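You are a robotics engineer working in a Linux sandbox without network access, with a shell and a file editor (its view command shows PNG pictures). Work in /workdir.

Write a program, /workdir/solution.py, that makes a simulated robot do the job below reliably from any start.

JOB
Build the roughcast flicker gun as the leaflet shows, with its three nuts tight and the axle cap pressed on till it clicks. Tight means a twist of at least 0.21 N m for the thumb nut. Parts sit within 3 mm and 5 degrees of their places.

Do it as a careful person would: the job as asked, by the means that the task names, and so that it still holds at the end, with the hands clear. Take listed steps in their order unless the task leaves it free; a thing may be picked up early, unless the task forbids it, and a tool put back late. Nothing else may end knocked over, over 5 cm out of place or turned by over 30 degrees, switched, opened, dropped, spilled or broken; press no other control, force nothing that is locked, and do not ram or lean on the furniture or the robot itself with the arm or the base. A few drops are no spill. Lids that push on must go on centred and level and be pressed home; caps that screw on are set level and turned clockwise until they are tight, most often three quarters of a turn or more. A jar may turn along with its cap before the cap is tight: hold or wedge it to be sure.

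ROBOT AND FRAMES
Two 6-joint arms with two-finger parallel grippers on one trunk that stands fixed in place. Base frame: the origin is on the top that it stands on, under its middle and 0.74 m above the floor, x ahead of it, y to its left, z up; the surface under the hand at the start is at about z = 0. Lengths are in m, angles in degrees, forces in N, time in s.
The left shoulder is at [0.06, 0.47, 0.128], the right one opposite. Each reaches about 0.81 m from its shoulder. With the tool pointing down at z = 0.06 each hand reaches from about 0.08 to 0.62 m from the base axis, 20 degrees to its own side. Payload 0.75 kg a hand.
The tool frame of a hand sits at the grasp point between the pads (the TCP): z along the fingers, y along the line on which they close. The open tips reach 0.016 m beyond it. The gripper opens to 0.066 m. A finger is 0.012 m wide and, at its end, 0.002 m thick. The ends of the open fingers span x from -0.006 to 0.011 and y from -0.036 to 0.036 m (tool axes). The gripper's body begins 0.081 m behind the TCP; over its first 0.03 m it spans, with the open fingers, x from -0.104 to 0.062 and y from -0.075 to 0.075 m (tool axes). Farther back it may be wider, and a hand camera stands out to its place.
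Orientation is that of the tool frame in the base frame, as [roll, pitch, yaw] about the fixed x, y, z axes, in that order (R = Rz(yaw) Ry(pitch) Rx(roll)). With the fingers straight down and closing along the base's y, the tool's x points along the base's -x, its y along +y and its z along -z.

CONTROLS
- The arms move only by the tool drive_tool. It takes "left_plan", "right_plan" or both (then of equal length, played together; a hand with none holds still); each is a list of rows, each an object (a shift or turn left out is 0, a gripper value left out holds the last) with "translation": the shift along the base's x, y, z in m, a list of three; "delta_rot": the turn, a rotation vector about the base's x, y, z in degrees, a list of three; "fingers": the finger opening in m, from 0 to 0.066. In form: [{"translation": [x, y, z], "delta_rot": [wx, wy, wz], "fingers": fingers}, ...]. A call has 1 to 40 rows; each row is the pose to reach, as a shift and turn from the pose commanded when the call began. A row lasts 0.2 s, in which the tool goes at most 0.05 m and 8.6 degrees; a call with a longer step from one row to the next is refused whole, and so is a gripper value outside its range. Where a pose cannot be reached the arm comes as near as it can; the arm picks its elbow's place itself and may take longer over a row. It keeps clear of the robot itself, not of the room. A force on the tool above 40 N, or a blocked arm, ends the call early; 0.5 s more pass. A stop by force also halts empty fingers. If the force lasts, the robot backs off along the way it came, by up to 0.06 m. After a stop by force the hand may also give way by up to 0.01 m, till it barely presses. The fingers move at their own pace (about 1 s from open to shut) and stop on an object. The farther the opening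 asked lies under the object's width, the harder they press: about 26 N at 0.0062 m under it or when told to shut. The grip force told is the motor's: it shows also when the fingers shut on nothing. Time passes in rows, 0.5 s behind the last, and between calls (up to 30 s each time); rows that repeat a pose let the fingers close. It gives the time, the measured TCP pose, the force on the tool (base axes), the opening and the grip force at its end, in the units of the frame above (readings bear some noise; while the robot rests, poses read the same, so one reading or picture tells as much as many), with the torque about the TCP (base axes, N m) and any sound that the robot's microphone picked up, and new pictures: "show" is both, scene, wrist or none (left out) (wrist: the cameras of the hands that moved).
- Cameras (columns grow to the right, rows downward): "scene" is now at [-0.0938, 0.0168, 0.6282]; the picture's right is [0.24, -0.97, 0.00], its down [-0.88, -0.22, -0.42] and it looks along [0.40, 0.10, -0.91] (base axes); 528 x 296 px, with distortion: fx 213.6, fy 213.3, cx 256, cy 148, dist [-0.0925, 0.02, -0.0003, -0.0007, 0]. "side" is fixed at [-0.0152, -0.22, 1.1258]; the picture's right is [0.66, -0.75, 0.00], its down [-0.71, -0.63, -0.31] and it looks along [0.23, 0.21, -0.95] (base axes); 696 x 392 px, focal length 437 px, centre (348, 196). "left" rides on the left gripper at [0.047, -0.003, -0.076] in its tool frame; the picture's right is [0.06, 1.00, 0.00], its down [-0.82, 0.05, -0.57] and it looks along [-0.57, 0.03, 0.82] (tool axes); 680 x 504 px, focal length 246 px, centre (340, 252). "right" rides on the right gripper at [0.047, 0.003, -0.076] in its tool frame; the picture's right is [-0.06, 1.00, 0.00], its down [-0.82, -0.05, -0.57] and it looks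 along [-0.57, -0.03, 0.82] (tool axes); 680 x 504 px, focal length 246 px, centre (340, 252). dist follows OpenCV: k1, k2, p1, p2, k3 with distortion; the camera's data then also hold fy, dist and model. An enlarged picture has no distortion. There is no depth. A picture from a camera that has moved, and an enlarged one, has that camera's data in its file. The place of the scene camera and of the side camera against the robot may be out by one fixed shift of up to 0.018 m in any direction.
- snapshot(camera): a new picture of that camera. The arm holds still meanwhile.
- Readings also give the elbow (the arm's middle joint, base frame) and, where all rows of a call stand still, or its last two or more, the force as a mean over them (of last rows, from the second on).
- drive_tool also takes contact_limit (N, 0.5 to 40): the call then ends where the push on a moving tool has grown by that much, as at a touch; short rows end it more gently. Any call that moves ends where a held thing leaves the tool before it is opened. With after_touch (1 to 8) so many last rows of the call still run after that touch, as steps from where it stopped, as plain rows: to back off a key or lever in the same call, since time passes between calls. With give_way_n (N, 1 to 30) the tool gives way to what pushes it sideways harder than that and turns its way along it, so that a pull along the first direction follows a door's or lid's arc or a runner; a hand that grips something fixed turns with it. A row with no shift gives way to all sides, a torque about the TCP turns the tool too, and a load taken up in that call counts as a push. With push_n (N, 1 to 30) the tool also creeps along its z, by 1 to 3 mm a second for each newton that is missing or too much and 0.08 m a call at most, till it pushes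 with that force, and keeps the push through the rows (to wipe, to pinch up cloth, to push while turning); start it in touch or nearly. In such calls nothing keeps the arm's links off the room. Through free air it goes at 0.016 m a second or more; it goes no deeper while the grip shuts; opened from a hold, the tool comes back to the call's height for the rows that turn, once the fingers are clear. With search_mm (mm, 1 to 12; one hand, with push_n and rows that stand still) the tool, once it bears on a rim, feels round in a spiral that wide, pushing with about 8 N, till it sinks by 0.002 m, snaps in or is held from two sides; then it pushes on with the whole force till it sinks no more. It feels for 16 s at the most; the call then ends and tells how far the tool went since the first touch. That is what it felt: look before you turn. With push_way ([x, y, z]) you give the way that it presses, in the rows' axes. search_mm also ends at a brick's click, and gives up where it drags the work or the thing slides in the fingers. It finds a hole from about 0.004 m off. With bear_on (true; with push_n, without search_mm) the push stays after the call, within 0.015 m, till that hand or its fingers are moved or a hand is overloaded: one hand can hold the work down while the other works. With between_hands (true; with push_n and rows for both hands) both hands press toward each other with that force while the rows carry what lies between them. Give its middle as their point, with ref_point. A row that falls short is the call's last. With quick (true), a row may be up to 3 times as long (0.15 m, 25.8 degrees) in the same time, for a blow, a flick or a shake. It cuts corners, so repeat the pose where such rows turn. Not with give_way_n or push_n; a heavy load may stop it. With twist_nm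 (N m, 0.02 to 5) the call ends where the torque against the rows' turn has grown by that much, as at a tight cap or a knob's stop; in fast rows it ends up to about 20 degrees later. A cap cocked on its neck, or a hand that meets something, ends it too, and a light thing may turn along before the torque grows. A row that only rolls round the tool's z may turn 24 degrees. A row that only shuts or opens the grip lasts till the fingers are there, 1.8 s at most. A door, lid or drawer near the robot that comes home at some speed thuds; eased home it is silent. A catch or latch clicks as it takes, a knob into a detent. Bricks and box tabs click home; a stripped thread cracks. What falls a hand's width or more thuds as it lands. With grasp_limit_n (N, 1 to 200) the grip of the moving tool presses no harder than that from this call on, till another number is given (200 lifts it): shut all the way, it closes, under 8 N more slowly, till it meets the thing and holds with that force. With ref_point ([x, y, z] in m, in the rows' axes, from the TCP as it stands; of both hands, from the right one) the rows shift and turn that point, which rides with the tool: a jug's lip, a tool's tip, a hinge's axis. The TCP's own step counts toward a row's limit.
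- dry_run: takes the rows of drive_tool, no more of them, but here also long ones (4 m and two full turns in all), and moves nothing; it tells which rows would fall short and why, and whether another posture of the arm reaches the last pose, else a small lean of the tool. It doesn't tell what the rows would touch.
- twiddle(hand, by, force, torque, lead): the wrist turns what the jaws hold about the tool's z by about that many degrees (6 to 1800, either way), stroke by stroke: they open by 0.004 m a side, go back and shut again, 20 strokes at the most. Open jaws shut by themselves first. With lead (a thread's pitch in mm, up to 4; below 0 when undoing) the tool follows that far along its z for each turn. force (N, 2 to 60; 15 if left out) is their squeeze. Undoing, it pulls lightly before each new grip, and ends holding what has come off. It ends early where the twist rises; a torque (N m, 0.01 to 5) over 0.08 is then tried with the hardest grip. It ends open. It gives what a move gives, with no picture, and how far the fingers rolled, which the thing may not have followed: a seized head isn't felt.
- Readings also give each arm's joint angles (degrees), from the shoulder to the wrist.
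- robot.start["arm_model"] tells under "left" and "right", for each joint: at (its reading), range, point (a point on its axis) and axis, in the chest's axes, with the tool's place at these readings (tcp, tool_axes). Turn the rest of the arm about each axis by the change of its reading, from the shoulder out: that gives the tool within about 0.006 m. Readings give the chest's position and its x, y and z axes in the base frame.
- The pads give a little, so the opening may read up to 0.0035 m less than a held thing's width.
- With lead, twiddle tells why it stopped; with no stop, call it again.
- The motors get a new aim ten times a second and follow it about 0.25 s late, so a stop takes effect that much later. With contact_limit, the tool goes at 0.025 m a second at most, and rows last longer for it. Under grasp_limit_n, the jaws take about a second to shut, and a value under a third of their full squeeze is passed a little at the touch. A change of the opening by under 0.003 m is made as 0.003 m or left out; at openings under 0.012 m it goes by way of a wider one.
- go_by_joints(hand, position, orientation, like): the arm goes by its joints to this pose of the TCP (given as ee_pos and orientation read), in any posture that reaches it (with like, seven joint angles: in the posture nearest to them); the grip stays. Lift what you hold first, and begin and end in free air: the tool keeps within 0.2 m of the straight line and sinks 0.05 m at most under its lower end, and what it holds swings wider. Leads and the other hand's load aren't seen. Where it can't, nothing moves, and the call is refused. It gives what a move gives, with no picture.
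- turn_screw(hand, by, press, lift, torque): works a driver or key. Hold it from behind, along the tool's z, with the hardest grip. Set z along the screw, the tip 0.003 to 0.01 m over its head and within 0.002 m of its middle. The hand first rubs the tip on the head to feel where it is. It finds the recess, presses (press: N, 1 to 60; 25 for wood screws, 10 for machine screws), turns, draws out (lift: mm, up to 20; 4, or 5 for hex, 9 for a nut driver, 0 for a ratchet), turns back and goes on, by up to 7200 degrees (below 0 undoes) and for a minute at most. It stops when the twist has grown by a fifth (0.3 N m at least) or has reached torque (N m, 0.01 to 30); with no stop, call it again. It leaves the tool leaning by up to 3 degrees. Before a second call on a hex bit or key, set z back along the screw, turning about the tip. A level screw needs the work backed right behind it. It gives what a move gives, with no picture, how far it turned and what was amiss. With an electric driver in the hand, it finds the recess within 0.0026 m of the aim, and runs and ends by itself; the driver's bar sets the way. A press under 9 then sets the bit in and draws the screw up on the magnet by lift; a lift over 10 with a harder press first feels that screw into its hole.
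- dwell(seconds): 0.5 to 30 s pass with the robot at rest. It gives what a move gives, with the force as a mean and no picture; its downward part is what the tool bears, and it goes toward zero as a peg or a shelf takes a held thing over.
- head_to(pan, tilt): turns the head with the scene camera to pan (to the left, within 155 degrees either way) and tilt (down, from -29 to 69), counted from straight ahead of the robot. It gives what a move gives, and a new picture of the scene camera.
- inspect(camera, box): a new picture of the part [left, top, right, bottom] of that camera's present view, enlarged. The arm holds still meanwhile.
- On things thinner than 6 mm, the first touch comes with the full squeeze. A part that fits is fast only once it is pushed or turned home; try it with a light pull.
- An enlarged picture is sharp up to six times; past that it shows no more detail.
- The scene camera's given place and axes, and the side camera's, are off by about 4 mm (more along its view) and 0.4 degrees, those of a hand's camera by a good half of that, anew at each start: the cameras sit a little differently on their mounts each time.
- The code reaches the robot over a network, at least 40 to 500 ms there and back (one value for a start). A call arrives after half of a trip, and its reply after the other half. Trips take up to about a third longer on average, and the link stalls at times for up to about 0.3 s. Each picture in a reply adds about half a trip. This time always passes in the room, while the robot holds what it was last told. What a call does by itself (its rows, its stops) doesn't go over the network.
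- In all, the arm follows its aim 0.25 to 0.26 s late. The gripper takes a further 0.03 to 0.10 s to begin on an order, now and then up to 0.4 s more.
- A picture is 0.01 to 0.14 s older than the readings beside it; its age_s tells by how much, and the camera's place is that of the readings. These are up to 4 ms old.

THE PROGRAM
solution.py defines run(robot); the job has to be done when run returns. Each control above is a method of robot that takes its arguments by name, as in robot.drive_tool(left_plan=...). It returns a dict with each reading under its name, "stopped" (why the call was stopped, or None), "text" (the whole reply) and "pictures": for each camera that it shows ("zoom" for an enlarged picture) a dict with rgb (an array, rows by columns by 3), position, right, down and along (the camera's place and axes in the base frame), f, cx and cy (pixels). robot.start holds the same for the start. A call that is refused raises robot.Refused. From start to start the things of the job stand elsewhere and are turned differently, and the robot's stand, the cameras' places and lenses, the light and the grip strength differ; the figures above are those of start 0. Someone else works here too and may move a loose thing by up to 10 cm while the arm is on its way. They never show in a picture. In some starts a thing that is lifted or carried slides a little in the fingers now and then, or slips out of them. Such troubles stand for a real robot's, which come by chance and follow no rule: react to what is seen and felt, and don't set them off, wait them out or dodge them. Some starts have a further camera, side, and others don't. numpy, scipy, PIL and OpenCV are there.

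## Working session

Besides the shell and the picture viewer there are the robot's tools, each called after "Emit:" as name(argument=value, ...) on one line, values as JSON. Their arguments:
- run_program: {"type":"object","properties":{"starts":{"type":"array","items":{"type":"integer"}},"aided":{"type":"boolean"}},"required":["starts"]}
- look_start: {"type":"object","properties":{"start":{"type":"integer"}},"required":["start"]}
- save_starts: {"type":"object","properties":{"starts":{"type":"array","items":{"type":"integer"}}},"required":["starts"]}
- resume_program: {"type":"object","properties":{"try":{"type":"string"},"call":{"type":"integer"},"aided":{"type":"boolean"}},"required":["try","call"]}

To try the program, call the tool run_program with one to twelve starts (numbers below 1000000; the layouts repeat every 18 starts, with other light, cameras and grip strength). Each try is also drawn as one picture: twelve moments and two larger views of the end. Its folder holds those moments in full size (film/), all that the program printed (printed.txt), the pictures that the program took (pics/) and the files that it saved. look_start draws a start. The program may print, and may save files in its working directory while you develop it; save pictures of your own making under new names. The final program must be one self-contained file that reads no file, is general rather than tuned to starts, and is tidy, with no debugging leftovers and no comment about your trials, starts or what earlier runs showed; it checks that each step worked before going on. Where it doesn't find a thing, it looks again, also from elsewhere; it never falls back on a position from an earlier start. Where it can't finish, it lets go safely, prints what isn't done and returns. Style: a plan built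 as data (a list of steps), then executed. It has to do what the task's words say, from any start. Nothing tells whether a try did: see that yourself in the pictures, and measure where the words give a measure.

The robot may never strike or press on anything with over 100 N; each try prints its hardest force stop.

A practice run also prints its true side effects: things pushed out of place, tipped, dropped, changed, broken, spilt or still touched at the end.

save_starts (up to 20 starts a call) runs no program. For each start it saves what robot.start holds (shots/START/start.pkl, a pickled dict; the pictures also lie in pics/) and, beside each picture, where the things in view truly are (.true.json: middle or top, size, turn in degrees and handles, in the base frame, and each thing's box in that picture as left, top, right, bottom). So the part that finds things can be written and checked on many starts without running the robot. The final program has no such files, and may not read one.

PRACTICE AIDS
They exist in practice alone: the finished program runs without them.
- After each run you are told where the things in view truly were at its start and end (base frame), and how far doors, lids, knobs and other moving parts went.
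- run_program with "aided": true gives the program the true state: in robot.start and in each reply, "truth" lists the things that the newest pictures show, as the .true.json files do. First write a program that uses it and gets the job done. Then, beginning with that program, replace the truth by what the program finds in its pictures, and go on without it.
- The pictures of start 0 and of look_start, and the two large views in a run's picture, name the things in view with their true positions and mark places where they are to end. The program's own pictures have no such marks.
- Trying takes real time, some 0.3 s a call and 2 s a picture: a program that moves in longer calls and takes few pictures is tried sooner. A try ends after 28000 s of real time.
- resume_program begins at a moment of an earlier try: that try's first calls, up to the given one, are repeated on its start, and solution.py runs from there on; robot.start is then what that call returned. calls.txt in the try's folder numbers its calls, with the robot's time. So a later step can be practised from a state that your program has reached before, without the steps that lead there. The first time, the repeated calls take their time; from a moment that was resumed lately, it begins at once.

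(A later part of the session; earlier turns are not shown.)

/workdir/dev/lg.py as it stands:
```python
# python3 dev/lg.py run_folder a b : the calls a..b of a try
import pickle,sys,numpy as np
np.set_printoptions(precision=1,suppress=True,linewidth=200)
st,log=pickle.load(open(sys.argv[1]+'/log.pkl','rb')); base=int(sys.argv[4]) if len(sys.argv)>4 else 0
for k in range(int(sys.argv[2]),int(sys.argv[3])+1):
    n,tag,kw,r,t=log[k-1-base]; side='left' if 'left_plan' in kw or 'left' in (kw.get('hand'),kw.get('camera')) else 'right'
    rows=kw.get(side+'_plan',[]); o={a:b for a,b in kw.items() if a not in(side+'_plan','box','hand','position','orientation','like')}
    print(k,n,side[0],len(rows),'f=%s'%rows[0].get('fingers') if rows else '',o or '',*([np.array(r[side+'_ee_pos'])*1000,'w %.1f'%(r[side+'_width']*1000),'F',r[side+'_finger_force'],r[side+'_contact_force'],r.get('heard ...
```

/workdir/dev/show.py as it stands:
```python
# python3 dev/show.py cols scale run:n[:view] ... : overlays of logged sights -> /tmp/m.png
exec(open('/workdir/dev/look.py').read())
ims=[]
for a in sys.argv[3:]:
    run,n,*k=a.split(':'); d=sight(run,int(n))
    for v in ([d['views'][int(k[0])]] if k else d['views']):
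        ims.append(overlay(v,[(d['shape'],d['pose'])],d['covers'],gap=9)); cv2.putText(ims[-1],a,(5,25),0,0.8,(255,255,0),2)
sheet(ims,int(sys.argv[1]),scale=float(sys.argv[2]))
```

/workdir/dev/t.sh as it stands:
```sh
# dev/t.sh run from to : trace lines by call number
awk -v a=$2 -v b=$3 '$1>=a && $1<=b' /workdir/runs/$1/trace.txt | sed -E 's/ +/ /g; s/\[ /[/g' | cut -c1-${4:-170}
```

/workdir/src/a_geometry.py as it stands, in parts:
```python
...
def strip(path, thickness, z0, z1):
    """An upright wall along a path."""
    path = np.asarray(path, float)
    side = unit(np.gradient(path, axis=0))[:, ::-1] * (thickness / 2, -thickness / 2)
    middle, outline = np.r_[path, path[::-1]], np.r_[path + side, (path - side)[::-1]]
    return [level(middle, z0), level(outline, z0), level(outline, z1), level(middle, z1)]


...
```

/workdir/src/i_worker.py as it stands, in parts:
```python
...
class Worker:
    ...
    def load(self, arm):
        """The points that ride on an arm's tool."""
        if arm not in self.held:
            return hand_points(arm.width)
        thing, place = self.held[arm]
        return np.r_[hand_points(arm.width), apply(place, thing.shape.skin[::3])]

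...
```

Emit:
run_program(starts=[36,37,38,39,40,41,42,43,45,46,47,49], aided=true)

```text
start 36: the program ran to its end; ended at 1289 s after 812 calls; force stops 0; side effects: none; picture: runs/038_start36/film.png
truly, at the start (base frame, m): flicker gun frame middle [0.3, 0.055, 0.085], turned -80.0 degrees; square shaft middle [0.265, 0.46, 0.092], turned -90.0 degrees; spring comb wheel middle [0.014, 0.123, 0.009], turned -3.0 degrees; nylon spacer middle [0.026, -0.197, 0.006], turned 177.0 degrees; spring comb wheel middle [0.18, 0.32, 0.009], turned -14.0 degrees; nylon spacer middle [0.353, -0.371, 0.006], turned 126.0 degrees; spring comb wheel middle [0.115, -0.074, 0.009], turned 174.0 degrees; nylon spacer middle [0.609, -0.384, 0.006], turned 81.0 degrees; spring comb wheel middle [0.219, -0.25, 0.009], turned -98.0 degrees; flicker bar middle [0.33, 0.46, 0.07], turned -90.0 degrees; wooden carrying handle middle [0.378, 0.436, 0.07], turned 104.0 degrees; curved hood middle [0.379, -0.23, 0.056], turned -90.0 degrees; upper side plate middle [0.38, 0.294, 0.013], turned -94.0 degrees; crank middle [0.439, 0.008, 0.025], turned -86.0 degrees; thumb nut middle [0.146, 0.095, 0.007], turned 65.0 degrees; thumb nut middle [0.236, -0.146, 0.007], turned -145.0 degrees
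truly, at the end (base frame, m): flicker gun frame middle [0.301, 0.058, 0.085], turned -81.0 degrees; square shaft middle [0.299, 0.052, 0.082], turned -170.0 degrees; spring comb wheel middle [0.299, 0.053, 0.046], turned 10.0 degrees; nylon spacer middle [0.299, 0.053, 0.091], turned 51.0 degrees; spring comb wheel middle [0.299, 0.053, 0.076], turned 100.0 degrees; nylon spacer middle [0.299, 0.052, 0.061], turned 76.0 degrees; spring comb wheel middle [0.299, 0.053, 0.016], turned -171.0 degrees; nylon spacer middle [0.299, 0.053, 0.031], turned 144.0 degrees; spring comb wheel middle [0.299, 0.053, 0.106], turned 9.0 degrees; flicker bar middle [0.32, -0.004, 0.06], turned -156.0 degrees; wooden carrying handle middle [0.359, 0.148, 0.06], turned 61.0 degrees; curved hood middle [0.298, 0.041, 0.06], turned -81.0 degrees; upper side plate middle [0.302, 0.057, 0.13], turned -81.0 degrees; crank middle [0.304, 0.021, 0.167], turned -81.0 degrees; thumb nut middle [0.359, 0.148, 0.128], turned -135.0 degrees; thumb nut middle [0.239, -0.039, 0.128], turned 130.0 degrees
DONE
wall 2131 cpu 260 calls 812

start 37: the program ran to its end; ended at 1687 s after 915 calls; force stops 2, the hardest at 49 N; side effects: fg handle is still touched; picture: runs/038_start37/film.png
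truly, at the start (base frame, m): flicker gun frame middle [0.363, 0.04, 0.085], turned -88.0 degrees; square shaft middle [0.315, 0.46, 0.092], turned -90.0 degrees; spring comb wheel middle [0.258, 0.217, 0.009], turned -96.0 degrees; nylon spacer middle [0.124, -0.203, 0.006], turned 155.0 degrees; spring comb wheel middle [0.246, 0.35, 0.009], turned 165.0 degrees; nylon spacer middle [0.429, -0.234, 0.006], turned 82.0 degrees; spring comb wheel middle [0.185, -0.096, 0.009], turned -103.0 degrees; nylon spacer middle [0.39, -0.335, 0.006], turned -120.0 degrees; spring comb wheel middle [0.257, -0.243, 0.009], turned 72.0 degrees; flicker bar middle [0.38, 0.46, 0.07], turned -90.0 degrees; wooden carrying handle middle [0.356, 0.526, 0.056], turned 104.0 degrees; curved hood middle [0.543, -0.376, 0.056], turned -94.0 degrees; upper side plate middle [0.423, 0.304, 0.013], turned -90.0 degrees; crank middle [0.489, 0.078, 0.025], turned -93.0 degrees; thumb nut middle [0.151, 0.197, 0.007], turned -74.0 degrees; thumb nut middle [0.221, 0.07, 0.007], turned 148.0 degrees
truly, at the end (base frame, m): flicker gun frame middle [0.405, 0.159, 0.075], turned -97.0 degrees; square shaft middle [0.432, 0.161, 0.064], turned -77.0 degrees; spring comb wheel middle [0.44, 0.164, 0.061], turned 153.0 degrees; nylon spacer middle [0.426, 0.159, 0.065], turned -82.0 degrees; spring comb wheel middle [0.468, 0.172, 0.053], turned -76.0 degrees; nylon spacer middle [0.454, 0.168, 0.057], turned 80.0 degrees; spring comb wheel middle [0.413, 0.155, 0.069], turned 153.0 degrees; nylon spacer middle [0.482, 0.177, 0.048], turned -152.0 degrees; spring comb wheel middle [0.5, 0.182, 0.043], turned -17.0 degrees; flicker bar middle [0.38, 0.46, 0.07], turned -90.0 degrees;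 wooden carrying handle middle [0.38, 0.122, 0.218], turned -21.0 degrees; curved hood middle [0.543, -0.376, 0.056], turned -94.0 degrees; upper side plate middle [0.423, 0.304, 0.013], turned -90.0 degrees; crank middle [0.112, 0.045, 0.025], turned -89.0 degrees; thumb nut middle [0.151, 0.197, 0.007], turned -74.0 degrees; thumb nut middle [0.221, 0.07, 0.007], turned 148.0 degrees
second spacer: the spacer is not where it was
handle: the handle is not on its seat
handle: the handle has moved
handle: the handle is not seen in the hand
handle: the left arm was stopped: stopped in row 26 (left hand): the force on the tool passed its limit at 49 N (the readings are from after the stop); the commanded pose is now the measured one
handle: the left arm was stopped: stopped in row 19 (left hand): the force on the tool passed its limit at 43 N (the readings are from after the stop); the commanded pose is now the measured one
handle: it does not go on
handle: it does not go on
handle: it does not go on
step 10 Trouble('it failed 8 times')
wall 2965 cpu 898 calls 915

start 38: the program ran to its end; ended at 1545 s after 792 calls; force stops 0; side effects: none; picture: runs/038_start38/film.png
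truly, at the start (base frame, m): flicker gun frame middle [0.342, 0.035, 0.085], turned -88.0 degrees; square shaft middle [0.315, 0.46, 0.092], turned -90.0 degrees; spring comb wheel middle [0.318, 0.218, 0.009], turned -99.0 degrees; nylon spacer middle [0.101, -0.015, 0.006], turned 160.0 degrees; spring comb wheel middle [0.184, 0.29, 0.009], turned -104.0 degrees; nylon spacer middle [0.072, -0.26, 0.006], turned 67.0 degrees; spring comb wheel middle [0.244, -0.142, 0.009], turned -93.0 degrees; nylon spacer middle [0.47, -0.435, 0.006], turned -68.0 degrees; spring comb wheel middle [0.268, -0.323, 0.009], turned -88.0 degrees; flicker bar middle [0.38, 0.46, 0.07], turned -90.0 degrees; wooden carrying handle middle [0.427, 0.54, 0.056], turned -144.0 degrees; curved hood middle [0.423, -0.281, 0.056], turned -84.0 degrees; upper side plate middle [0.558, 0.365, 0.013], turned -105.0 degrees; crank middle [0.481, 0.072, 0.025], turned -83.0 degrees; thumb nut middle [0.112, 0.144, 0.007], turned 163.0 degrees; thumb nut middle [0.12, 0.085, 0.007], turned 92.0 degrees
truly, at the end (base frame, m): flicker gun frame middle [0.339, 0.035, 0.085], turned -87.0 degrees; square shaft middle [0.336, 0.03, 0.082], turned -177.0 degrees; spring comb wheel middle [0.336, 0.03, 0.016], turned -88.0 degrees; nylon spacer middle [0.336, 0.029, 0.091], turned 14.0 degrees; spring comb wheel middle [0.336, 0.03, 0.046], turned -176.0 degrees; nylon spacer middle [0.336, 0.03, 0.061], turned 102.0 degrees; spring comb wheel middle [0.336, 0.03, 0.076], turned -85.0 degrees; nylon spacer middle [0.336, 0.029, 0.031], turned 5.0 degrees; spring comb wheel middle [0.336, 0.029, 0.106], turned 3.0 degrees; flicker bar middle [0.351, -0.029, 0.06], turned -163.0 degrees; wooden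 carrying handle middle [0.406, 0.118, 0.06], turned 69.0 degrees; curved hood middle [0.335, 0.018, 0.06], turned -87.0 degrees; upper side plate middle [0.34, 0.035, 0.13], turned -87.0 degrees; crank middle [0.338, -0.002, 0.167], turned -87.0 degrees; thumb nut middle [0.408, 0.014, 0.128], turned 108.0 degrees; thumb nut middle [0.406, 0.118, 0.128], turned 45.0 degrees
second wheel: the left hand lost what it held
DONE
wall 2250 cpu 260 calls 792

start 39: the program ran to its end; ended at 1653 s after 867 calls; force stops 0; side effects: none; picture: runs/038_start39/film.png
truly, at the start (base frame, m): flicker gun frame middle [0.342, 0.025, 0.085], turned -85.0 degrees; square shaft middle [0.315, 0.46, 0.092], turned -90.0 degrees; spring comb wheel middle [0.258, 0.214, 0.009], turned -94.0 degrees; nylon spacer middle [0.131, -0.364, 0.006], turned -49.0 degrees; spring comb wheel middle [0.226, 0.354, 0.009], turned -82.0 degrees; nylon spacer middle [0.291, -0.444, 0.006], turned -7.0 degrees; spring comb wheel middle [0.157, -0.123, 0.009], turned -13.0 degrees; nylon spacer middle [0.569, -0.319, 0.006], turned -82.0 degrees; spring comb wheel middle [0.174, -0.258, 0.009], turned 95.0 degrees; flicker bar middle [0.38, 0.46, 0.07], turned -90.0 degrees; wooden carrying handle middle [0.373, 0.503, 0.056], turned -58.0 degrees; curved hood middle [0.398, -0.268, 0.056], turned 76.0 degrees; upper side plate middle [0.439, 0.29, 0.013], turned -90.0 degrees; crank middle [0.492, 0.026, 0.025], turned -98.0 degrees; thumb nut middle [0.173, 0.082, 0.007], turned -8.0 degrees; thumb nut middle [0.163, 0.176, 0.007], turned 97.0 degrees
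truly, at the end (base frame, m): flicker gun frame middle [0.343, 0.03, 0.085], turned -82.0 degrees; square shaft middle [0.34, 0.024, 0.082], turned -172.0 degrees; spring comb wheel middle [0.34, 0.024, 0.016], turned -82.0 degrees; nylon spacer middle [0.34, 0.024, 0.061], turned 172.0 degrees; spring comb wheel middle [0.34, 0.025, 0.076], turned 8.0 degrees; nylon spacer middle [0.34, 0.024, 0.031], turned -58.0 degrees; spring comb wheel middle [0.34, 0.025, 0.046], turned 8.0 degrees; nylon spacer middle [0.34, 0.025, 0.091], turned -46.0 degrees; spring comb wheel middle [0.34, 0.025, 0.106], turned 98.0 degrees; flicker bar middle [0.36, -0.033, 0.06], turned -157.0 degrees; wooden carrying handle middle [0.403, 0.119, 0.06], turned 167.0 degrees; curved hood middle [0.34, 0.014, 0.06], turned -82.0 degrees; upper side plate middle [0.344, 0.031, 0.13], turned -82.0 degrees; crank middle [0.345, -0.007, 0.167], turned -82.0 degrees; thumb nut middle [0.413, 0.015, 0.128], turned -45.0 degrees; thumb nut middle [0.403, 0.119, 0.128], turned 55.0 degrees
first wheel: the wheel is not on its seat
DONE
wall 2425 cpu 303 calls 867

start 40: the program ran to its end; ended at 1328 s after 851 calls; force stops 0; side effects: none; picture: runs/038_start40/film.png
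truly, at the start (base frame, m): flicker gun frame middle [0.343, 0.041, 0.085], turned -93.0 degrees; square shaft middle [0.315, 0.46, 0.092], turned -90.0 degrees; spring comb wheel middle [0.265, 0.22, 0.009], turned -90.0 degrees; nylon spacer middle [0.284, -0.311, 0.006], turned -5.0 degrees; spring comb wheel middle [0.204, 0.359, 0.009], turned -31.0 degrees; nylon spacer middle [0.429, -0.371, 0.006], turned 31.0 degrees; spring comb wheel middle [0.245, -0.151, 0.009], turned -87.0 degrees; nylon spacer middle [0.603, -0.287, 0.006], turned -96.0 degrees; spring comb wheel middle [0.172, -0.273, 0.009], turned 86.0 degrees; flicker bar middle [0.38, 0.46, 0.07], turned -90.0 degrees; wooden carrying handle middle [0.573, 0.292, 0.056], turned 170.0 degrees; curved hood middle [0.425, -0.237, 0.056], turned -86.0 degrees; upper side plate middle [0.439, 0.29, 0.013], turned -90.0 degrees; crank middle [0.485, -0.055, 0.025], turned -95.0 degrees; thumb nut middle [0.176, 0.094, 0.007], turned 0.0 degrees; thumb nut middle [0.155, 0.037, 0.007], turned -144.0 degrees
truly, at the end (base frame, m): flicker gun frame middle [0.344, 0.043, 0.085], turned -92.0 degrees; square shaft middle [0.34, 0.038, 0.082], turned 179.0 degrees; spring comb wheel middle [0.34, 0.038, 0.016], turned -91.0 degrees; nylon spacer middle [0.34, 0.038, 0.061], turned 37.0 degrees; spring comb wheel middle [0.34, 0.038, 0.106], turned 178.0 degrees; nylon spacer middle [0.341, 0.037, 0.031], turned -46.0 degrees; spring comb wheel middle [0.34, 0.038, 0.046], turned -92.0 degrees; nylon spacer middle [0.34, 0.038, 0.091], turned -52.0 degrees; spring comb wheel middle [0.34, 0.037, 0.076], turned 89.0 degrees; flicker bar middle [0.349, -0.021, 0.06], turned -167.0 degrees; wooden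 carrying handle middle [0.418, 0.12, 0.06], turned 139.0 degrees; curved hood middle [0.338, 0.027, 0.06], turned -92.0 degrees; upper side plate middle [0.344, 0.043, 0.13], turned -92.0 degrees; crank middle [0.339, 0.005, 0.167], turned -91.0 degrees; thumb nut middle [0.263, -0.039, 0.128], turned -11.0 degrees; thumb nut middle [0.41, 0.016, 0.128], turned 168.0 degrees
set on the first nut: the left hand lost what it held
DONE
wall 2130 cpu 251 calls 851

start 41: the program ran to its end; ended at 1558 s after 880 calls; force stops 0; side effects: none; picture: runs/038_start41/film.png
truly, at the start (base frame, m): flicker gun frame middle [0.357, 0.043, 0.085], turned -85.0 degrees; square shaft middle [0.315, 0.46, 0.092], turned -90.0 degrees; spring comb wheel middle [0.226, 0.229, 0.009], turned -88.0 degrees; nylon spacer middle [0.342, -0.471, 0.006], turned -41.0 degrees; spring comb wheel middle [0.097, 0.266, 0.009], turned -1.0 degrees; nylon spacer middle [0.08, -0.261, 0.006], turned -97.0 degrees; spring comb wheel middle [0.238, -0.145, 0.009], turned -99.0 degrees; nylon spacer middle [0.424, -0.358, 0.006], turned 70.0 degrees; spring comb wheel middle [0.264, -0.286, 0.009], turned -91.0 degrees; flicker bar middle [0.38, 0.46, 0.07], turned -90.0 degrees; wooden carrying handle middle [0.301, 0.353, 0.056], turned -158.0 degrees; curved hood middle [0.412, -0.161, 0.056], turned -89.0 degrees; upper side plate middle [0.428, 0.277, 0.013], turned -90.0 degrees; crank middle [0.498, 0.023, 0.025], turned -88.0 degrees; thumb nut middle [0.137, 0.169, 0.007], turned -35.0 degrees; thumb nut middle [0.194, 0.05, 0.007], turned -61.0 degrees
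truly, at the end (base frame, m): flicker gun frame middle [0.358, 0.044, 0.085], turned -86.0 degrees; square shaft middle [0.355, 0.039, 0.082], turned -175.0 degrees; spring comb wheel middle [0.354, 0.038, 0.016], turned -85.0 degrees; nylon spacer middle [0.355, 0.039, 0.061], turned -80.0 degrees; spring comb wheel middle [0.355, 0.039, 0.076], turned -85.0 degrees; nylon spacer middle [0.355, 0.039, 0.091], turned 147.0 degrees; spring comb wheel middle [0.355, 0.038, 0.046], turned -85.0 degrees; nylon spacer middle [0.354, 0.039, 0.031], turned 108.0 degrees; spring comb wheel middle [0.354, 0.038, 0.106], turned -86.0 degrees; flicker bar middle [0.371, -0.019, 0.06], turned -160.0 degrees; wooden carrying handle middle [0.423, 0.129, 0.06], turned -153.0 degrees; curved hood middle [0.355, 0.028, 0.06], turned -86.0 degrees; upper side plate middle [0.359, 0.045, 0.13], turned -86.0 degrees; crank middle [0.357, 0.007, 0.167], turned -85.0 degrees; thumb nut middle [0.423, 0.129, 0.128], turned -83.0 degrees; thumb nut middle [0.427, 0.025, 0.128], turned -43.0 degrees
DONE
wall 2230 cpu 238 calls 880

start 42: the program ran to its end; ended at 1833 s after 1076 calls; force stops 0; side effects: none; picture: runs/038_start42/film.png
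truly, at the start (base frame, m): flicker gun frame middle [0.335, 0.044, 0.085], turned -82.0 degrees; square shaft middle [0.315, 0.46, 0.092], turned -90.0 degrees; spring comb wheel middle [0.213, 0.225, 0.009], turned -89.0 degrees; nylon spacer middle [0.181, -0.328, 0.006], turned -60.0 degrees; spring comb wheel middle [0.217, 0.382, 0.009], turned -160.0 degrees; nylon spacer middle [0.397, -0.383, 0.006], turned -135.0 degrees; spring comb wheel middle [0.086, -0.111, 0.009], turned -4.0 degrees; nylon spacer middle [0.156, -0.222, 0.006], turned -100.0 degrees; spring comb wheel middle [0.589, -0.324, 0.009], turned 98.0 degrees; flicker bar middle [0.38, 0.46, 0.07], turned -90.0 degrees; wooden carrying handle middle [0.259, 0.511, 0.056], turned 159.0 degrees; curved hood middle [0.357, -0.211, 0.056], turned 179.0 degrees; upper side plate middle [0.439, 0.29, 0.013], turned -90.0 degrees; crank middle [0.496, 0.0, 0.025], turned -85.0 degrees; thumb nut middle [0.077, 0.022, 0.007], turned 4.0 degrees; thumb nut middle [0.19, 0.082, 0.007], turned 126.0 degrees
truly, at the end (base frame, m): flicker gun frame middle [0.333, 0.045, 0.085], turned -81.0 degrees; square shaft middle [0.331, 0.039, 0.082], turned -170.0 degrees; spring comb wheel middle [0.331, 0.038, 0.016], turned -80.0 degrees; nylon spacer middle [0.331, 0.039, 0.091], turned 85.0 degrees; spring comb wheel middle [0.331, 0.039, 0.076], turned -81.0 degrees; nylon spacer middle [0.331, 0.038, 0.031], turned -126.0 degrees; spring comb wheel middle [0.331, 0.039, 0.046], turned 10.0 degrees; nylon spacer middle [0.331, 0.039, 0.061], turned 135.0 degrees; spring comb wheel middle [0.331, 0.039, 0.106], turned 100.0 degrees; flicker bar middle [0.352, -0.017, 0.06], turned -157.0 degrees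; wooden carrying handle middle [0.391, 0.136, 0.06], turned 28.0 degrees; curved hood middle [0.331, 0.028, 0.06], turned -81.0 degrees; upper side plate middle [0.333, 0.044, 0.13], turned -81.0 degrees; crank middle [0.337, 0.007, 0.167], turned -80.0 degrees; thumb nut middle [0.271, -0.052, 0.128], turned 34.0 degrees; thumb nut middle [0.404, 0.032, 0.128], turned -1.0 degrees
third wheel: the wheel is not on its seat
handle: the handle is not on its seat
handle: the handle is not in the hand
DONE
wall 2905 cpu 497 calls 1076

start 43: the program ran to its end; ended at 1713 s after 800 calls; force stops 0; side effects: none; picture: runs/038_start43/film.png
truly, at the start (base frame, m): flicker gun frame middle [0.277, 0.042, 0.085], turned -93.0 degrees; square shaft middle [0.265, 0.46, 0.092], turned -90.0 degrees; spring comb wheel middle [0.209, 0.224, 0.009], turned -86.0 degrees; nylon spacer middle [0.091, -0.14, 0.006], turned -39.0 degrees; spring comb wheel middle [0.191, 0.351, 0.009], turned -171.0 degrees; nylon spacer middle [0.277, -0.383, 0.006], turned 128.0 degrees; spring comb wheel middle [0.215, -0.14, 0.009], turned -90.0 degrees; nylon spacer middle [0.378, -0.488, 0.006], turned 69.0 degrees; spring comb wheel middle [0.176, -0.273, 0.009], turned 169.0 degrees; flicker bar middle [0.33, 0.46, 0.07], turned -90.0 degrees; wooden carrying handle middle [0.193, 0.442, 0.056], turned -49.0 degrees; curved hood middle [0.365, -0.222, 0.056], turned -91.0 degrees; upper side plate middle [0.383, 0.278, 0.013], turned -92.0 degrees; crank middle [0.438, 0.01, 0.025], turned -93.0 degrees; thumb nut middle [0.109, -0.026, 0.007], turned 151.0 degrees; thumb nut middle [0.011, -0.11, 0.007], turned 110.0 degrees
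truly, at the end (base frame, m): flicker gun frame middle [0.277, 0.042, 0.085], turned -93.0 degrees; square shaft middle [0.273, 0.037, 0.082], turned 178.0 degrees; spring comb wheel middle [0.273, 0.037, 0.016], turned -94.0 degrees; nylon spacer middle [0.273, 0.037, 0.031], turned -18.0 degrees; spring comb wheel middle [0.273, 0.037, 0.106], turned 87.0 degrees; nylon spacer middle [0.272, 0.037, 0.091], turned 125.0 degrees; spring comb wheel middle [0.273, 0.037, 0.046], turned -93.0 degrees; nylon spacer middle [0.273, 0.037, 0.061], turned 158.0 degrees; spring comb wheel middle [0.273, 0.037, 0.076], turned 177.0 degrees; flicker bar middle [0.282, -0.023, 0.06], turned -168.0 degrees; wooden carrying handle middle [0.352, 0.118, 0.06], turned 109.0 degrees; curved hood middle [0.271, 0.027, 0.06], turned -93.0 degrees; upper side plate middle [0.276, 0.043, 0.13], turned -93.0 degrees; crank middle [0.272, 0.005, 0.167], turned -92.0 degrees; thumb nut middle [0.195, -0.039, 0.128], turned 42.0 degrees; thumb nut middle [0.343, 0.014, 0.128], turned 134.0 degrees
third spacer: the spacer is not where it was
DONE
wall 2311 cpu 266 calls 800

start 45: the program ran to its end; ended at 1262 s after 745 calls; force stops 0; side effects: none; picture: runs/038_start45/film.png
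truly, at the start (base frame, m): flicker gun frame middle [0.345, 0.144, 0.085], turned -85.0 degrees; square shaft middle [0.315, 0.56, 0.092], turned -90.0 degrees; spring comb wheel middle [0.258, 0.332, 0.009], turned -92.0 degrees; nylon spacer middle [0.433, -0.265, 0.006], turned -2.0 degrees; spring comb wheel middle [0.258, 0.465, 0.009], turned -93.0 degrees; nylon spacer middle [0.605, -0.253, 0.006], turned 57.0 degrees; spring comb wheel middle [0.149, 0.064, 0.009], turned -94.0 degrees; nylon spacer middle [0.172, -0.121, 0.006], turned -101.0 degrees; spring comb wheel middle [0.164, -0.289, 0.009], turned 73.0 degrees; flicker bar middle [0.38, 0.56, 0.07], turned -90.0 degrees; wooden carrying handle middle [0.285, 0.635, 0.056], turned -37.0 degrees; curved hood middle [0.429, -0.13, 0.056], turned -90.0 degrees; upper side plate middle [0.431, 0.408, 0.013], turned -90.0 degrees; crank middle [0.489, 0.045, 0.025], turned -83.0 degrees; thumb nut middle [0.117, 0.261, 0.007], turned -132.0 degrees; thumb nut middle [0.262, -0.08, 0.007], turned -136.0 degrees
truly, at the end (base frame, m): flicker gun frame middle [0.346, 0.145, 0.085], turned -85.0 degrees; square shaft middle [0.343, 0.139, 0.082], turned -174.0 degrees; spring comb wheel middle [0.343, 0.14, 0.046], turned -84.0 degrees; nylon spacer middle [0.343, 0.139, 0.061], turned -90.0 degrees; spring comb wheel middle [0.343, 0.14, 0.076], turned -174.0 degrees; nylon spacer middle [0.343, 0.14, 0.091], turned 32.0 degrees; spring comb wheel middle [0.343, 0.139, 0.016], turned -84.0 degrees; nylon spacer middle [0.343, 0.14, 0.031], turned -97.0 degrees; spring comb wheel middle [0.343, 0.14, 0.106], turned 6.0 degrees; flicker bar middle [0.361, 0.081, 0.06], turned -165.0 degrees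; wooden carrying handle middle [0.41, 0.231, 0.06], turned -150.0 degrees; curved hood middle [0.343, 0.129, 0.06], turned -85.0 degrees; upper side plate middle [0.346, 0.144, 0.13], turned -85.0 degrees; crank middle [0.346, 0.107, 0.167], turned -84.0 degrees; thumb nut middle [0.409, 0.231, 0.128], turned -159.0 degrees; thumb nut middle [0.277, 0.052, 0.128], turned -119.0 degrees
DONE
wall 2054 cpu 260 calls 745

start 46: the program ran to its end; ended at 1344 s after 855 calls; force stops 0; side effects: none; picture: runs/038_start46/film.png
truly, at the start (base frame, m): flicker gun frame middle [0.311, 0.033, 0.085], turned -86.0 degrees; square shaft middle [0.315, 0.46, 0.092], turned -90.0 degrees; spring comb wheel middle [0.226, 0.223, 0.009], turned -95.0 degrees; nylon spacer middle [0.108, -0.222, 0.006], turned 8.0 degrees; spring comb wheel middle [0.183, 0.358, 0.009], turned 103.0 degrees; nylon spacer middle [0.149, -0.106, 0.006], turned 123.0 degrees; spring comb wheel middle [0.266, -0.161, 0.009], turned -90.0 degrees; nylon spacer middle [0.353, -0.478, 0.006], turned -54.0 degrees; spring comb wheel middle [0.243, -0.338, 0.009], turned -165.0 degrees; flicker bar middle [0.38, 0.46, 0.07], turned -90.0 degrees; wooden carrying handle middle [0.382, 0.519, 0.056], turned 67.0 degrees; curved hood middle [0.431, -0.21, 0.056], turned -88.0 degrees; upper side plate middle [0.607, 0.36, 0.013], turned -180.0 degrees; crank middle [0.457, 0.196, 0.025], turned -21.0 degrees; thumb nut middle [0.177, -0.021, 0.007], turned 141.0 degrees; thumb nut middle [0.15, 0.107, 0.007], turned -137.0 degrees
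truly, at the end (base frame, m): flicker gun frame middle [0.311, 0.035, 0.085], turned -87.0 degrees; square shaft middle [0.308, 0.029, 0.082], turned -176.0 degrees; spring comb wheel middle [0.308, 0.029, 0.016], turned -87.0 degrees; nylon spacer middle [0.309, 0.029, 0.091], turned -108.0 degrees; spring comb wheel middle [0.309, 0.029, 0.106], turned -176.0 degrees; nylon spacer middle [0.307, 0.029, 0.031], turned 140.0 degrees; spring comb wheel middle [0.308, 0.03, 0.046], turned -86.0 degrees; nylon spacer middle [0.309, 0.029, 0.061], turned -35.0 degrees; spring comb wheel middle [0.308, 0.029, 0.076], turned -176.0 degrees; flicker bar middle [0.324, -0.029, 0.06], turned -162.0 degrees; wooden carrying handle middle [0.378, 0.118, 0.06], turned -64.0 degrees; curved hood middle [0.307, 0.018, 0.06], turned -87.0 degrees; upper side plate middle [0.312, 0.036, 0.13], turned -86.0 degrees; crank middle [0.31, -0.003, 0.167], turned -86.0 degrees; thumb nut middle [0.239, -0.055, 0.128], turned 49.0 degrees; thumb nut middle [0.378, 0.118, 0.128], turned 175.0 degrees
first spacer: the spacer is not where it was
DONE
wall 2197 cpu 261 calls 855

start 47: the program ran to its end; ended at 1403 s after 777 calls; force stops 0; side effects: none; picture: runs/038_start47/film.png
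truly, at the start (base frame, m): flicker gun frame middle [0.317, 0.138, 0.085], turned -86.0 degrees; square shaft middle [0.315, 0.56, 0.092], turned -90.0 degrees; spring comb wheel middle [0.256, 0.314, 0.009], turned -89.0 degrees; nylon spacer middle [0.245, -0.26, 0.006], turned -143.0 degrees; spring comb wheel middle [0.263, 0.443, 0.009], turned -84.0 degrees; nylon spacer middle [0.186, -0.321, 0.006], turned 161.0 degrees; spring comb wheel middle [0.128, 0.02, 0.009], turned 97.0 degrees; nylon spacer middle [0.44, -0.059, 0.006], turned 77.0 degrees; spring comb wheel middle [0.245, -0.152, 0.009], turned -52.0 degrees; flicker bar middle [0.38, 0.56, 0.07], turned -90.0 degrees; wooden carrying handle middle [0.322, 0.646, 0.056], turned -37.0 degrees; curved hood middle [0.49, -0.287, 0.056], turned -33.0 degrees; upper side plate middle [0.428, 0.384, 0.013], turned -91.0 degrees; crank middle [0.49, 0.15, 0.025], turned -94.0 degrees; thumb nut middle [0.178, 0.207, 0.007], turned -103.0 degrees; thumb nut middle [0.06, 0.313, 0.007], turned 87.0 degrees
truly, at the end (base frame, m): flicker gun frame middle [0.315, 0.138, 0.085], turned -85.0 degrees; square shaft middle [0.311, 0.132, 0.082], turned -174.0 degrees; spring comb wheel middle [0.311, 0.132, 0.016], turned -84.0 degrees; nylon spacer middle [0.311, 0.132, 0.061], turned 99.0 degrees; spring comb wheel middle [0.311, 0.132, 0.046], turned -84.0 degrees; nylon spacer middle [0.312, 0.132, 0.091], turned 61.0 degrees; spring comb wheel middle [0.312, 0.132, 0.076], turned 95.0 degrees; nylon spacer middle [0.311, 0.132, 0.031], turned 80.0 degrees; spring comb wheel middle [0.311, 0.132, 0.106], turned 6.0 degrees; flicker bar middle [0.329, 0.074, 0.06], turned -166.0 degrees; wooden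 carrying handle middle [0.379, 0.223, 0.06], turned -152.0 degrees; curved hood middle [0.311, 0.122, 0.06], turned -85.0 degrees; upper side plate middle [0.315, 0.138, 0.13], turned -85.0 degrees; crank middle [0.315, 0.1, 0.167], turned -84.0 degrees; thumb nut middle [0.384, 0.12, 0.128], turned 9.0 degrees; thumb nut middle [0.246, 0.046, 0.128], turned 162.0 degrees
DONE
wall 2115 cpu 250 calls 777

start 49: the program ran to its end; ended at 1482 s after 838 calls; force stops 0; side effects: none; picture: runs/038_start49/film.png
truly, at the start (base frame, m): flicker gun frame middle [0.372, 0.039, 0.085], turned -83.0 degrees; square shaft middle [0.315, 0.46, 0.092], turned -90.0 degrees; spring comb wheel middle [0.265, 0.22, 0.009], turned -90.0 degrees; nylon spacer middle [0.425, -0.336, 0.006], turned -157.0 degrees; spring comb wheel middle [0.144, 0.31, 0.009], turned 93.0 degrees; nylon spacer middle [0.283, -0.45, 0.006], turned 89.0 degrees; spring comb wheel middle [0.254, -0.165, 0.009], turned -97.0 degrees; nylon spacer middle [0.395, -0.448, 0.006], turned 103.0 degrees; spring comb wheel middle [0.143, -0.313, 0.009], turned 176.0 degrees; flicker bar middle [0.38, 0.46, 0.07], turned -90.0 degrees; wooden carrying handle middle [0.471, 0.542, 0.029], turned -2.0 degrees; curved hood middle [0.429, -0.206, 0.056], turned -87.0 degrees; upper side plate middle [0.424, 0.296, 0.013], turned -92.0 degrees; crank middle [0.584, 0.277, 0.025], turned 142.0 degrees; thumb nut middle [0.229, 0.036, 0.007], turned -89.0 degrees; thumb nut middle [0.141, 0.011, 0.007], turned 33.0 degrees
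truly, at the end (base frame, m): flicker gun frame middle [0.372, 0.039, 0.085], turned -83.0 degrees; square shaft middle [0.369, 0.034, 0.082], turned -173.0 degrees; spring comb wheel middle [0.369, 0.034, 0.016], turned -84.0 degrees; nylon spacer middle [0.369, 0.034, 0.031], turned 109.0 degrees; spring comb wheel middle [0.37, 0.034, 0.076], turned 7.0 degrees; nylon spacer middle [0.369, 0.034, 0.091], turned 157.0 degrees; spring comb wheel middle [0.369, 0.034, 0.046], turned -83.0 degrees; nylon spacer middle [0.369, 0.034, 0.061], turned 21.0 degrees; spring comb wheel middle [0.369, 0.034, 0.106], turned -83.0 degrees; flicker bar middle [0.388, -0.024, 0.06], turned -157.0 degrees; wooden carrying handle middle [0.433, 0.127, 0.06], turned -2.0 degrees; curved hood middle [0.369, 0.023, 0.06], turned -83.0 degrees; upper side plate middle [0.372, 0.04, 0.13], turned -83.0 degrees; crank middle [0.374, 0.002, 0.167], turned -83.0 degrees; thumb nut middle [0.306, -0.055, 0.128], turned -126.0 degrees; thumb nut middle [0.442, 0.023, 0.128], turned 50.0 degrees
handle: the handle has moved
handle: the left hand lost what it held
DONE
wall 2416 cpu 338 calls 838
```

```bash
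cd /workdir; for d in runs/038_*; do echo "== $d $(tail -n 1 $d/trace.txt | cut -c1-40)"; grep TROUBLE $d/trace.txt | cut -c1-110; done
```

```text
== runs/038_start36 812 1289s STATE s23 812
== runs/038_start37 915 1685s STATE crash 915
184 360s TROUBLE second spacer the spacer is not where it was
336 596s TROUBLE handle the handle is not on its seat
377 772s TROUBLE handle the handle has moved
387 812s TROUBLE handle the handle is not seen in the hand
389 830s TROUBLE handle the left arm was stopped: stopped in row 26 (left hand): the force on the tool passed 
488 1066s TROUBLE handle the left arm was stopped: stopped in row 19 (left hand): the force on the tool passed
668 1405s TROUBLE handle it does not go on
791 1547s TROUBLE handle it does not go on
915 1685s TROUBLE handle it does not go on
== runs/038_start38 792 1545s STATE s23 792
152 326s TROUBLE second wheel the left hand lost what it held
== runs/038_start39 867 1653s STATE s23 867
143 285s TROUBLE first wheel the wheel is not on its seat
== runs/038_start40 851 1328s STATE s23 851
412 685s TROUBLE set on the first nut the left hand lost what it held
== runs/038_start41 880 1558s STATE s23 880
== runs/038_start42 1076 1832s STATE s23 1076
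234 404s TROUBLE third wheel the wheel is not on its seat
384 622s TROUBLE handle the handle is not on its seat
411 668s TROUBLE handle the handle is not in the hand
== runs/038_start43 800 1712s STATE s23 800
211 496s TROUBLE third spacer the spacer is not where it was
== runs/038_start45 745 1262s STATE s23 745
== runs/038_start46 855 1344s STATE s23 855
123 219s TROUBLE first spacer the spacer is not where it was
== runs/038_start47 777 1403s STATE s23 777
== runs/038_start49 838 1482s STATE s23 838
283 563s TROUBLE handle the handle has moved
294 596s TROUBLE handle the left hand lost what it held
```

```bash
cd /workdir && dev/t.sh 038_start37 305 392 175 | grep -v "in hand"
```

```text
305 557s sight#56 wheel <362.1 36.1 97.1 y91.3 t0.1> d [0.3 -0.5 0.1 0.1 0.1 -0.1] m 0.76/0.74 seen 0.63
305 557s seated fourth wheel (0.60 0.14) 1.50
305 557s STATE s9 305
305 557s == handle left 0.30 <361.0 527.0 -0.0 y-0.0 t0.0> <-1.2 -0.7 102.6 y30.0 t160.0> 15 0.00
310 569s sight#57 handle <360.9 527.2 -0.0 y-0.0 t0.1> d [-0.1 0.1 0. -0.1 -0.1 -0. ] m 0.76/0.72 seen 1.00
312 573s at grip [0.16 -0.3 -0.06] [0.16 -0.3 -0.06 0.13 -0.17 0.08]
313 574s shut 27.70 [0.3 -0.28 0.75 0.04 -0.07 0.08]
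316 576s sight#58 handle <359.4 529.5 48.9 y0.5 t1.0> d [0.6 1.1 0.1 0.4 0.5 -0. ] m 0.71/0.64 seen 0.98
317 576s sight#59 frame <362.9 35.7 -0.1 y-88.6 t0.0> d [-1.8 1. -0.1 -0. -0. -0. ] m 0.84/0.81 seen 0.75
323 588s sight#60 handle <441.0 125.0 5.8 y-73.6 t3.9> d [-0.8 5.6 1.8 -1.1 -3.8 -0. ] m 0.17/0.12 seen 0.68
323 588s seated handle (8.22 3.94) 0.29
325 596s sight#61 frame <363.0 35.6 -0.0 y-88.6 t0.0> d [0.1 0.1 -0. -0. -0. -0. ] m 0.82/0.78 seen 0.74
336 596s survey#62 gone new missing ['handle']
336 596s TROUBLE handle the handle is not on its seat
337 596s sight#63 frame <363.0 35.6 -0.0 y-88.6 t0.0> d [0. 0. -0. -0. 0. 0.] m 0.82/0.78 seen 0.74
348 596s survey#64 gone new missing ['handle']
349 596s sight#65 frame <363.0 35.6 -0.1 y-88.6 t0.0> d [0. 0. -0.1 -0. -0. 0. ] m 0.82/0.78 seen 0.74
360 596s survey#66 gone new missing ['handle']
366 699s survey#67 gone new missing ['handle']
366 699s search handle right <502.2 -482.0 217.5 y46.7 t155.1>
373 732s survey#68 gone new (handle <400.8 48.7 63.1 y48.2 t118.8>) missing []
373 732s search handle left <338.8 159.3 214.4 y-48.4 t169.8>
373 732s detour handle 27.76 (left 11.05 <160.0 -80.0 0.0 y-103.6 t0.0>)
377 772s sight#69 handle <429.4 25.3 18.5 y79.2 t90.1> d [39.6 -36. 22.1 -24.9 -27.4 -0. ] m 0.76/0.71 seen 0.94
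377 772s TROUBLE handle the handle has moved
377 772s detour handle 18.45 (left 8.10 <160.0 -80.0 0.0 y-58.6 t0.0>)
381 800s sight#70 handle <429.2 25.0 18.3 y79.2 t90.1> d [0.2 0.1 -0.3 -0. -0. 0. ] m 0.77/0.70 seen 0.99
383 805s at grip [0.22 -0.61 0. ] [0.22 -0.61 0. -0.16 -0.08 0.18]
384 810s shut 30.80 [-1.07 -4.35 2.94 0.76 0.01 0.42]
387 812s sight#71 handle <430.4 17.1 32.1 y82.5 t77.5> d [20. -9.1 -4.5 -4. -10.9 0. ] m 0.41/0.36 seen 0.90
387 812s TROUBLE handle the handle is not seen in the hand
389 830s TROUBLE handle the left arm was stopped: stopped in row 26 (left hand): the force on the tool passed its limit at 49 N (the readings are from after the stop); the com
```

```bash
cd /workdir && python3 dev/lg.py runs/038_start37 316 322 | cut -c1-220; python3 - <<'E'
import pickle
s,log=pickle.load(open('/workdir/runs/038_start37/log.pkl','rb'))
for i in (317,318,376,380,384,385,386,388,390):
    r=log[i][3]
    print(i+1,log[i][0],[(t['name'].split()[-1],[round(x*1000) for x in t['centre']],t['yaw'],t.get('tilt')) for t in r.get('truth') or [] if 'handle' in t['name'] or 'frame' in t['name']], (r.get('stopped') or '')[:150], r.get('heard') or '')
E
python3 dev/show.py 2 0.7 038_start37:70:0 038_start37:71:0
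```

```text
316 inspect l 0  {'camera': 'left'}
317 inspect r 0  {'camera': 'scene'}
318 drive_tool l 23 f=None  [450.3 127.6 263.5] w 22.3 F 30.6 [-6.5, 5.2, -5.1]  
319 snapshot l 0  {'camera': 'left'}
320 drive_tool l 1 f=0.041  [450.8 127.9 263.6] w 41.1 F 0.0 [-5.0, 4.7, -3.2] thud 
321 drive_tool l 2 f=None  [448.6 129.4 277.8] w 41.1 F 0.1 [-6.9, 5.6, -5.5]  
322 snapshot l 0  {'camera': 'left'}
318 drive_tool [('frame', [363, 40, 85], -88.0, 0), ('handle', [450, 121, 210], 22.0, 3)]  
319 snapshot [('frame', [363, 40, 85], -88.0, 0), ('handle', [450, 121, 210], 22.0, 3)]  
377 inspect [('frame', [363, 40, 85], -88.0, 0), ('handle', [441, 78, 18], -16.0, 90)]  
381 inspect [('frame', [363, 40, 85], -88.0, 0), ('handle', [441, 78, 18], -16.0, 90)]  
385 drive_tool [('frame', [363, 24, 103], -88.0, 12), ('handle', [429, 75, 50], -38.0, 97)]  
386 snapshot [('frame', [364, 24, 103], -88.0, 12), ('handle', [429, 75, 50], -38.0, 97)]  
387 inspect [('frame', [364, 24, 104], -88.0, 12), ('handle', [429, 75, 50], -38.0, 98)]  
389 drive_tool [('frame', [412, 110, 93], -140.0, 95), ('handle', [321, 145, 132], 52.0, 165)] stopped in row 26 (left hand): the force on the tool passed its limit at 49 N (the readings are from after the stop); the commanded pose is now the me 
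391 go_by_joints [('frame', [369, 193, 79], -72.0, 93), ('handle', [295, 278, 14], -158.0, 90)]  
```

View /tmp/m.png

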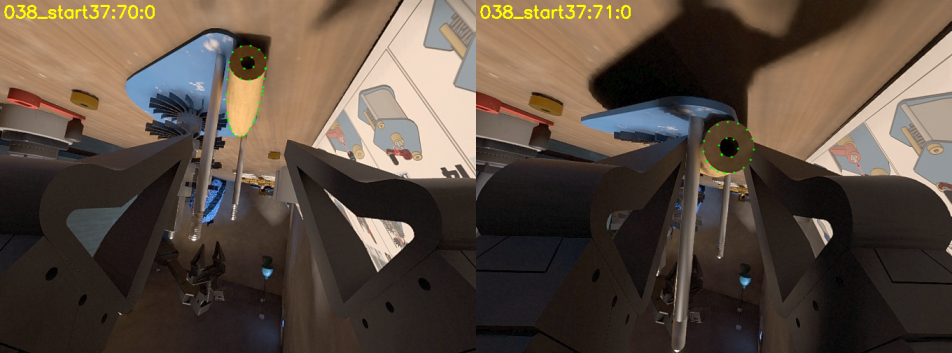

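```bash
cd /workdir && python3 - <<'E'
import pickle,re
for st,call,name in ((38,152,'wheel'),(39,143,'wheel'),(40,412,'nut'),(42,234,'wheel'),(42,384,'handle'),(42,411,'handle'),(49,294,'handle')):
    s,log=pickle.load(open('/workdir/runs/038_start%d/log.pkl'%st,'rb'))
    out=[]
    for i in range(call-32,call+1):
        n,_,kw,r,_=log[i]
        side='left' if 'left_plan' in kw else 'right' if 'right_plan' in kw else None
        if not side: continue
        out.append((i+1,len(kw[side+'_plan']),[round(x*1000) for x in r[side+'_ee_pos']],round(r[side+'_width']*1000,1),'L' if 'left the tool' in (r.get('stopped') or '') else '',r.get('heard') or '',r[side+'_finger_force']))
    k=next((j for j,o in enumerate(out) if j and o[6]>5 and out[j-1][6]>5 and o[3]<out[j-1][3]-3 or o[4]),None)
    print(st,name,[o[:6] for o in out[k-1:k+2]] if k else out[-4:])
    print('   ',[re.sub(r' +',' ',l.strip())[:95] for l in open('/workdir/runs/038_start%d/trace.txt'%st) if call-15<=int(l.split()[0])<=call+14 and 'survey' in l])
E
```

```text
38 wheel [(151, 1, [181, 289, 30], 30.0, '', ''), (152, 6, [182, 289, 79], 0.0, 'L', ''), (153, 7, [183, 290, 123], 0.0, '', '')]
    []
39 wheel [(121, 6, [260, 216, 80], 31.2, '', ''), (125, 21, [295, 172, 117], 0.0, 'L', ''), (126, 1, [295, 172, 117], 44.1, '', '')]
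    ["143 285s survey#17 gone new (wheel <274.4 195.6 0.0 y-2.8 t0.0>) missing ['spacer']", "155 285s survey#19 gone new missing ['spacer']"]
40 nut [(411, 1, [153, 30, 20], 25.0, '', ''), (412, 6, [154, 30, 74], 0.0, 'L', ''), (413, 5, [154, 30, 121], 0.0, '', '')]
    []
42 wheel [(208, 6, [588, -324, 76], 30.2, '', ''), (212, 23, [544, -244, 188], 0.0, 'L', ''), (213, 1, [544, -244, 188], 44.5, '', '')]
    ['234 404s survey#37 gone new (wheel <555.1 -271.6 -0.0 y6.3 t0.0>) missing []']
42 handle [(359, 2, [393, 138, 268], 27.5, '', ''), (361, 4, [350, 112, 260], 22.4, '', ''), (363, 1, [349, 112, 260], 41.4, '', 'thud')]
    ['384 622s survey#66 gone new (handle <325.7 91.4 15.5 y178.3 t89.9>) missing []']
42 handle [(409, 2, [228, 93, 20], 55.4, '', '', 0.0), (410, 1, [228, 93, 20], 25.4, '', '', 25.4), (411, 6, [236, 100, 66], 22.4, '', '', 25.0), (412, 10, [234, 103, 192], 22.2, '', '', 25.5)]
    ['401 622s survey#68 gone new missing []']
49 handle [(291, 6, [474, 501, 76], 29.8, '', ''), (294, 34, [474, 495, 81], 0.0, 'L', ''), (295, 4, [478, 493, 112], 0.0, '', '')]
    []
```

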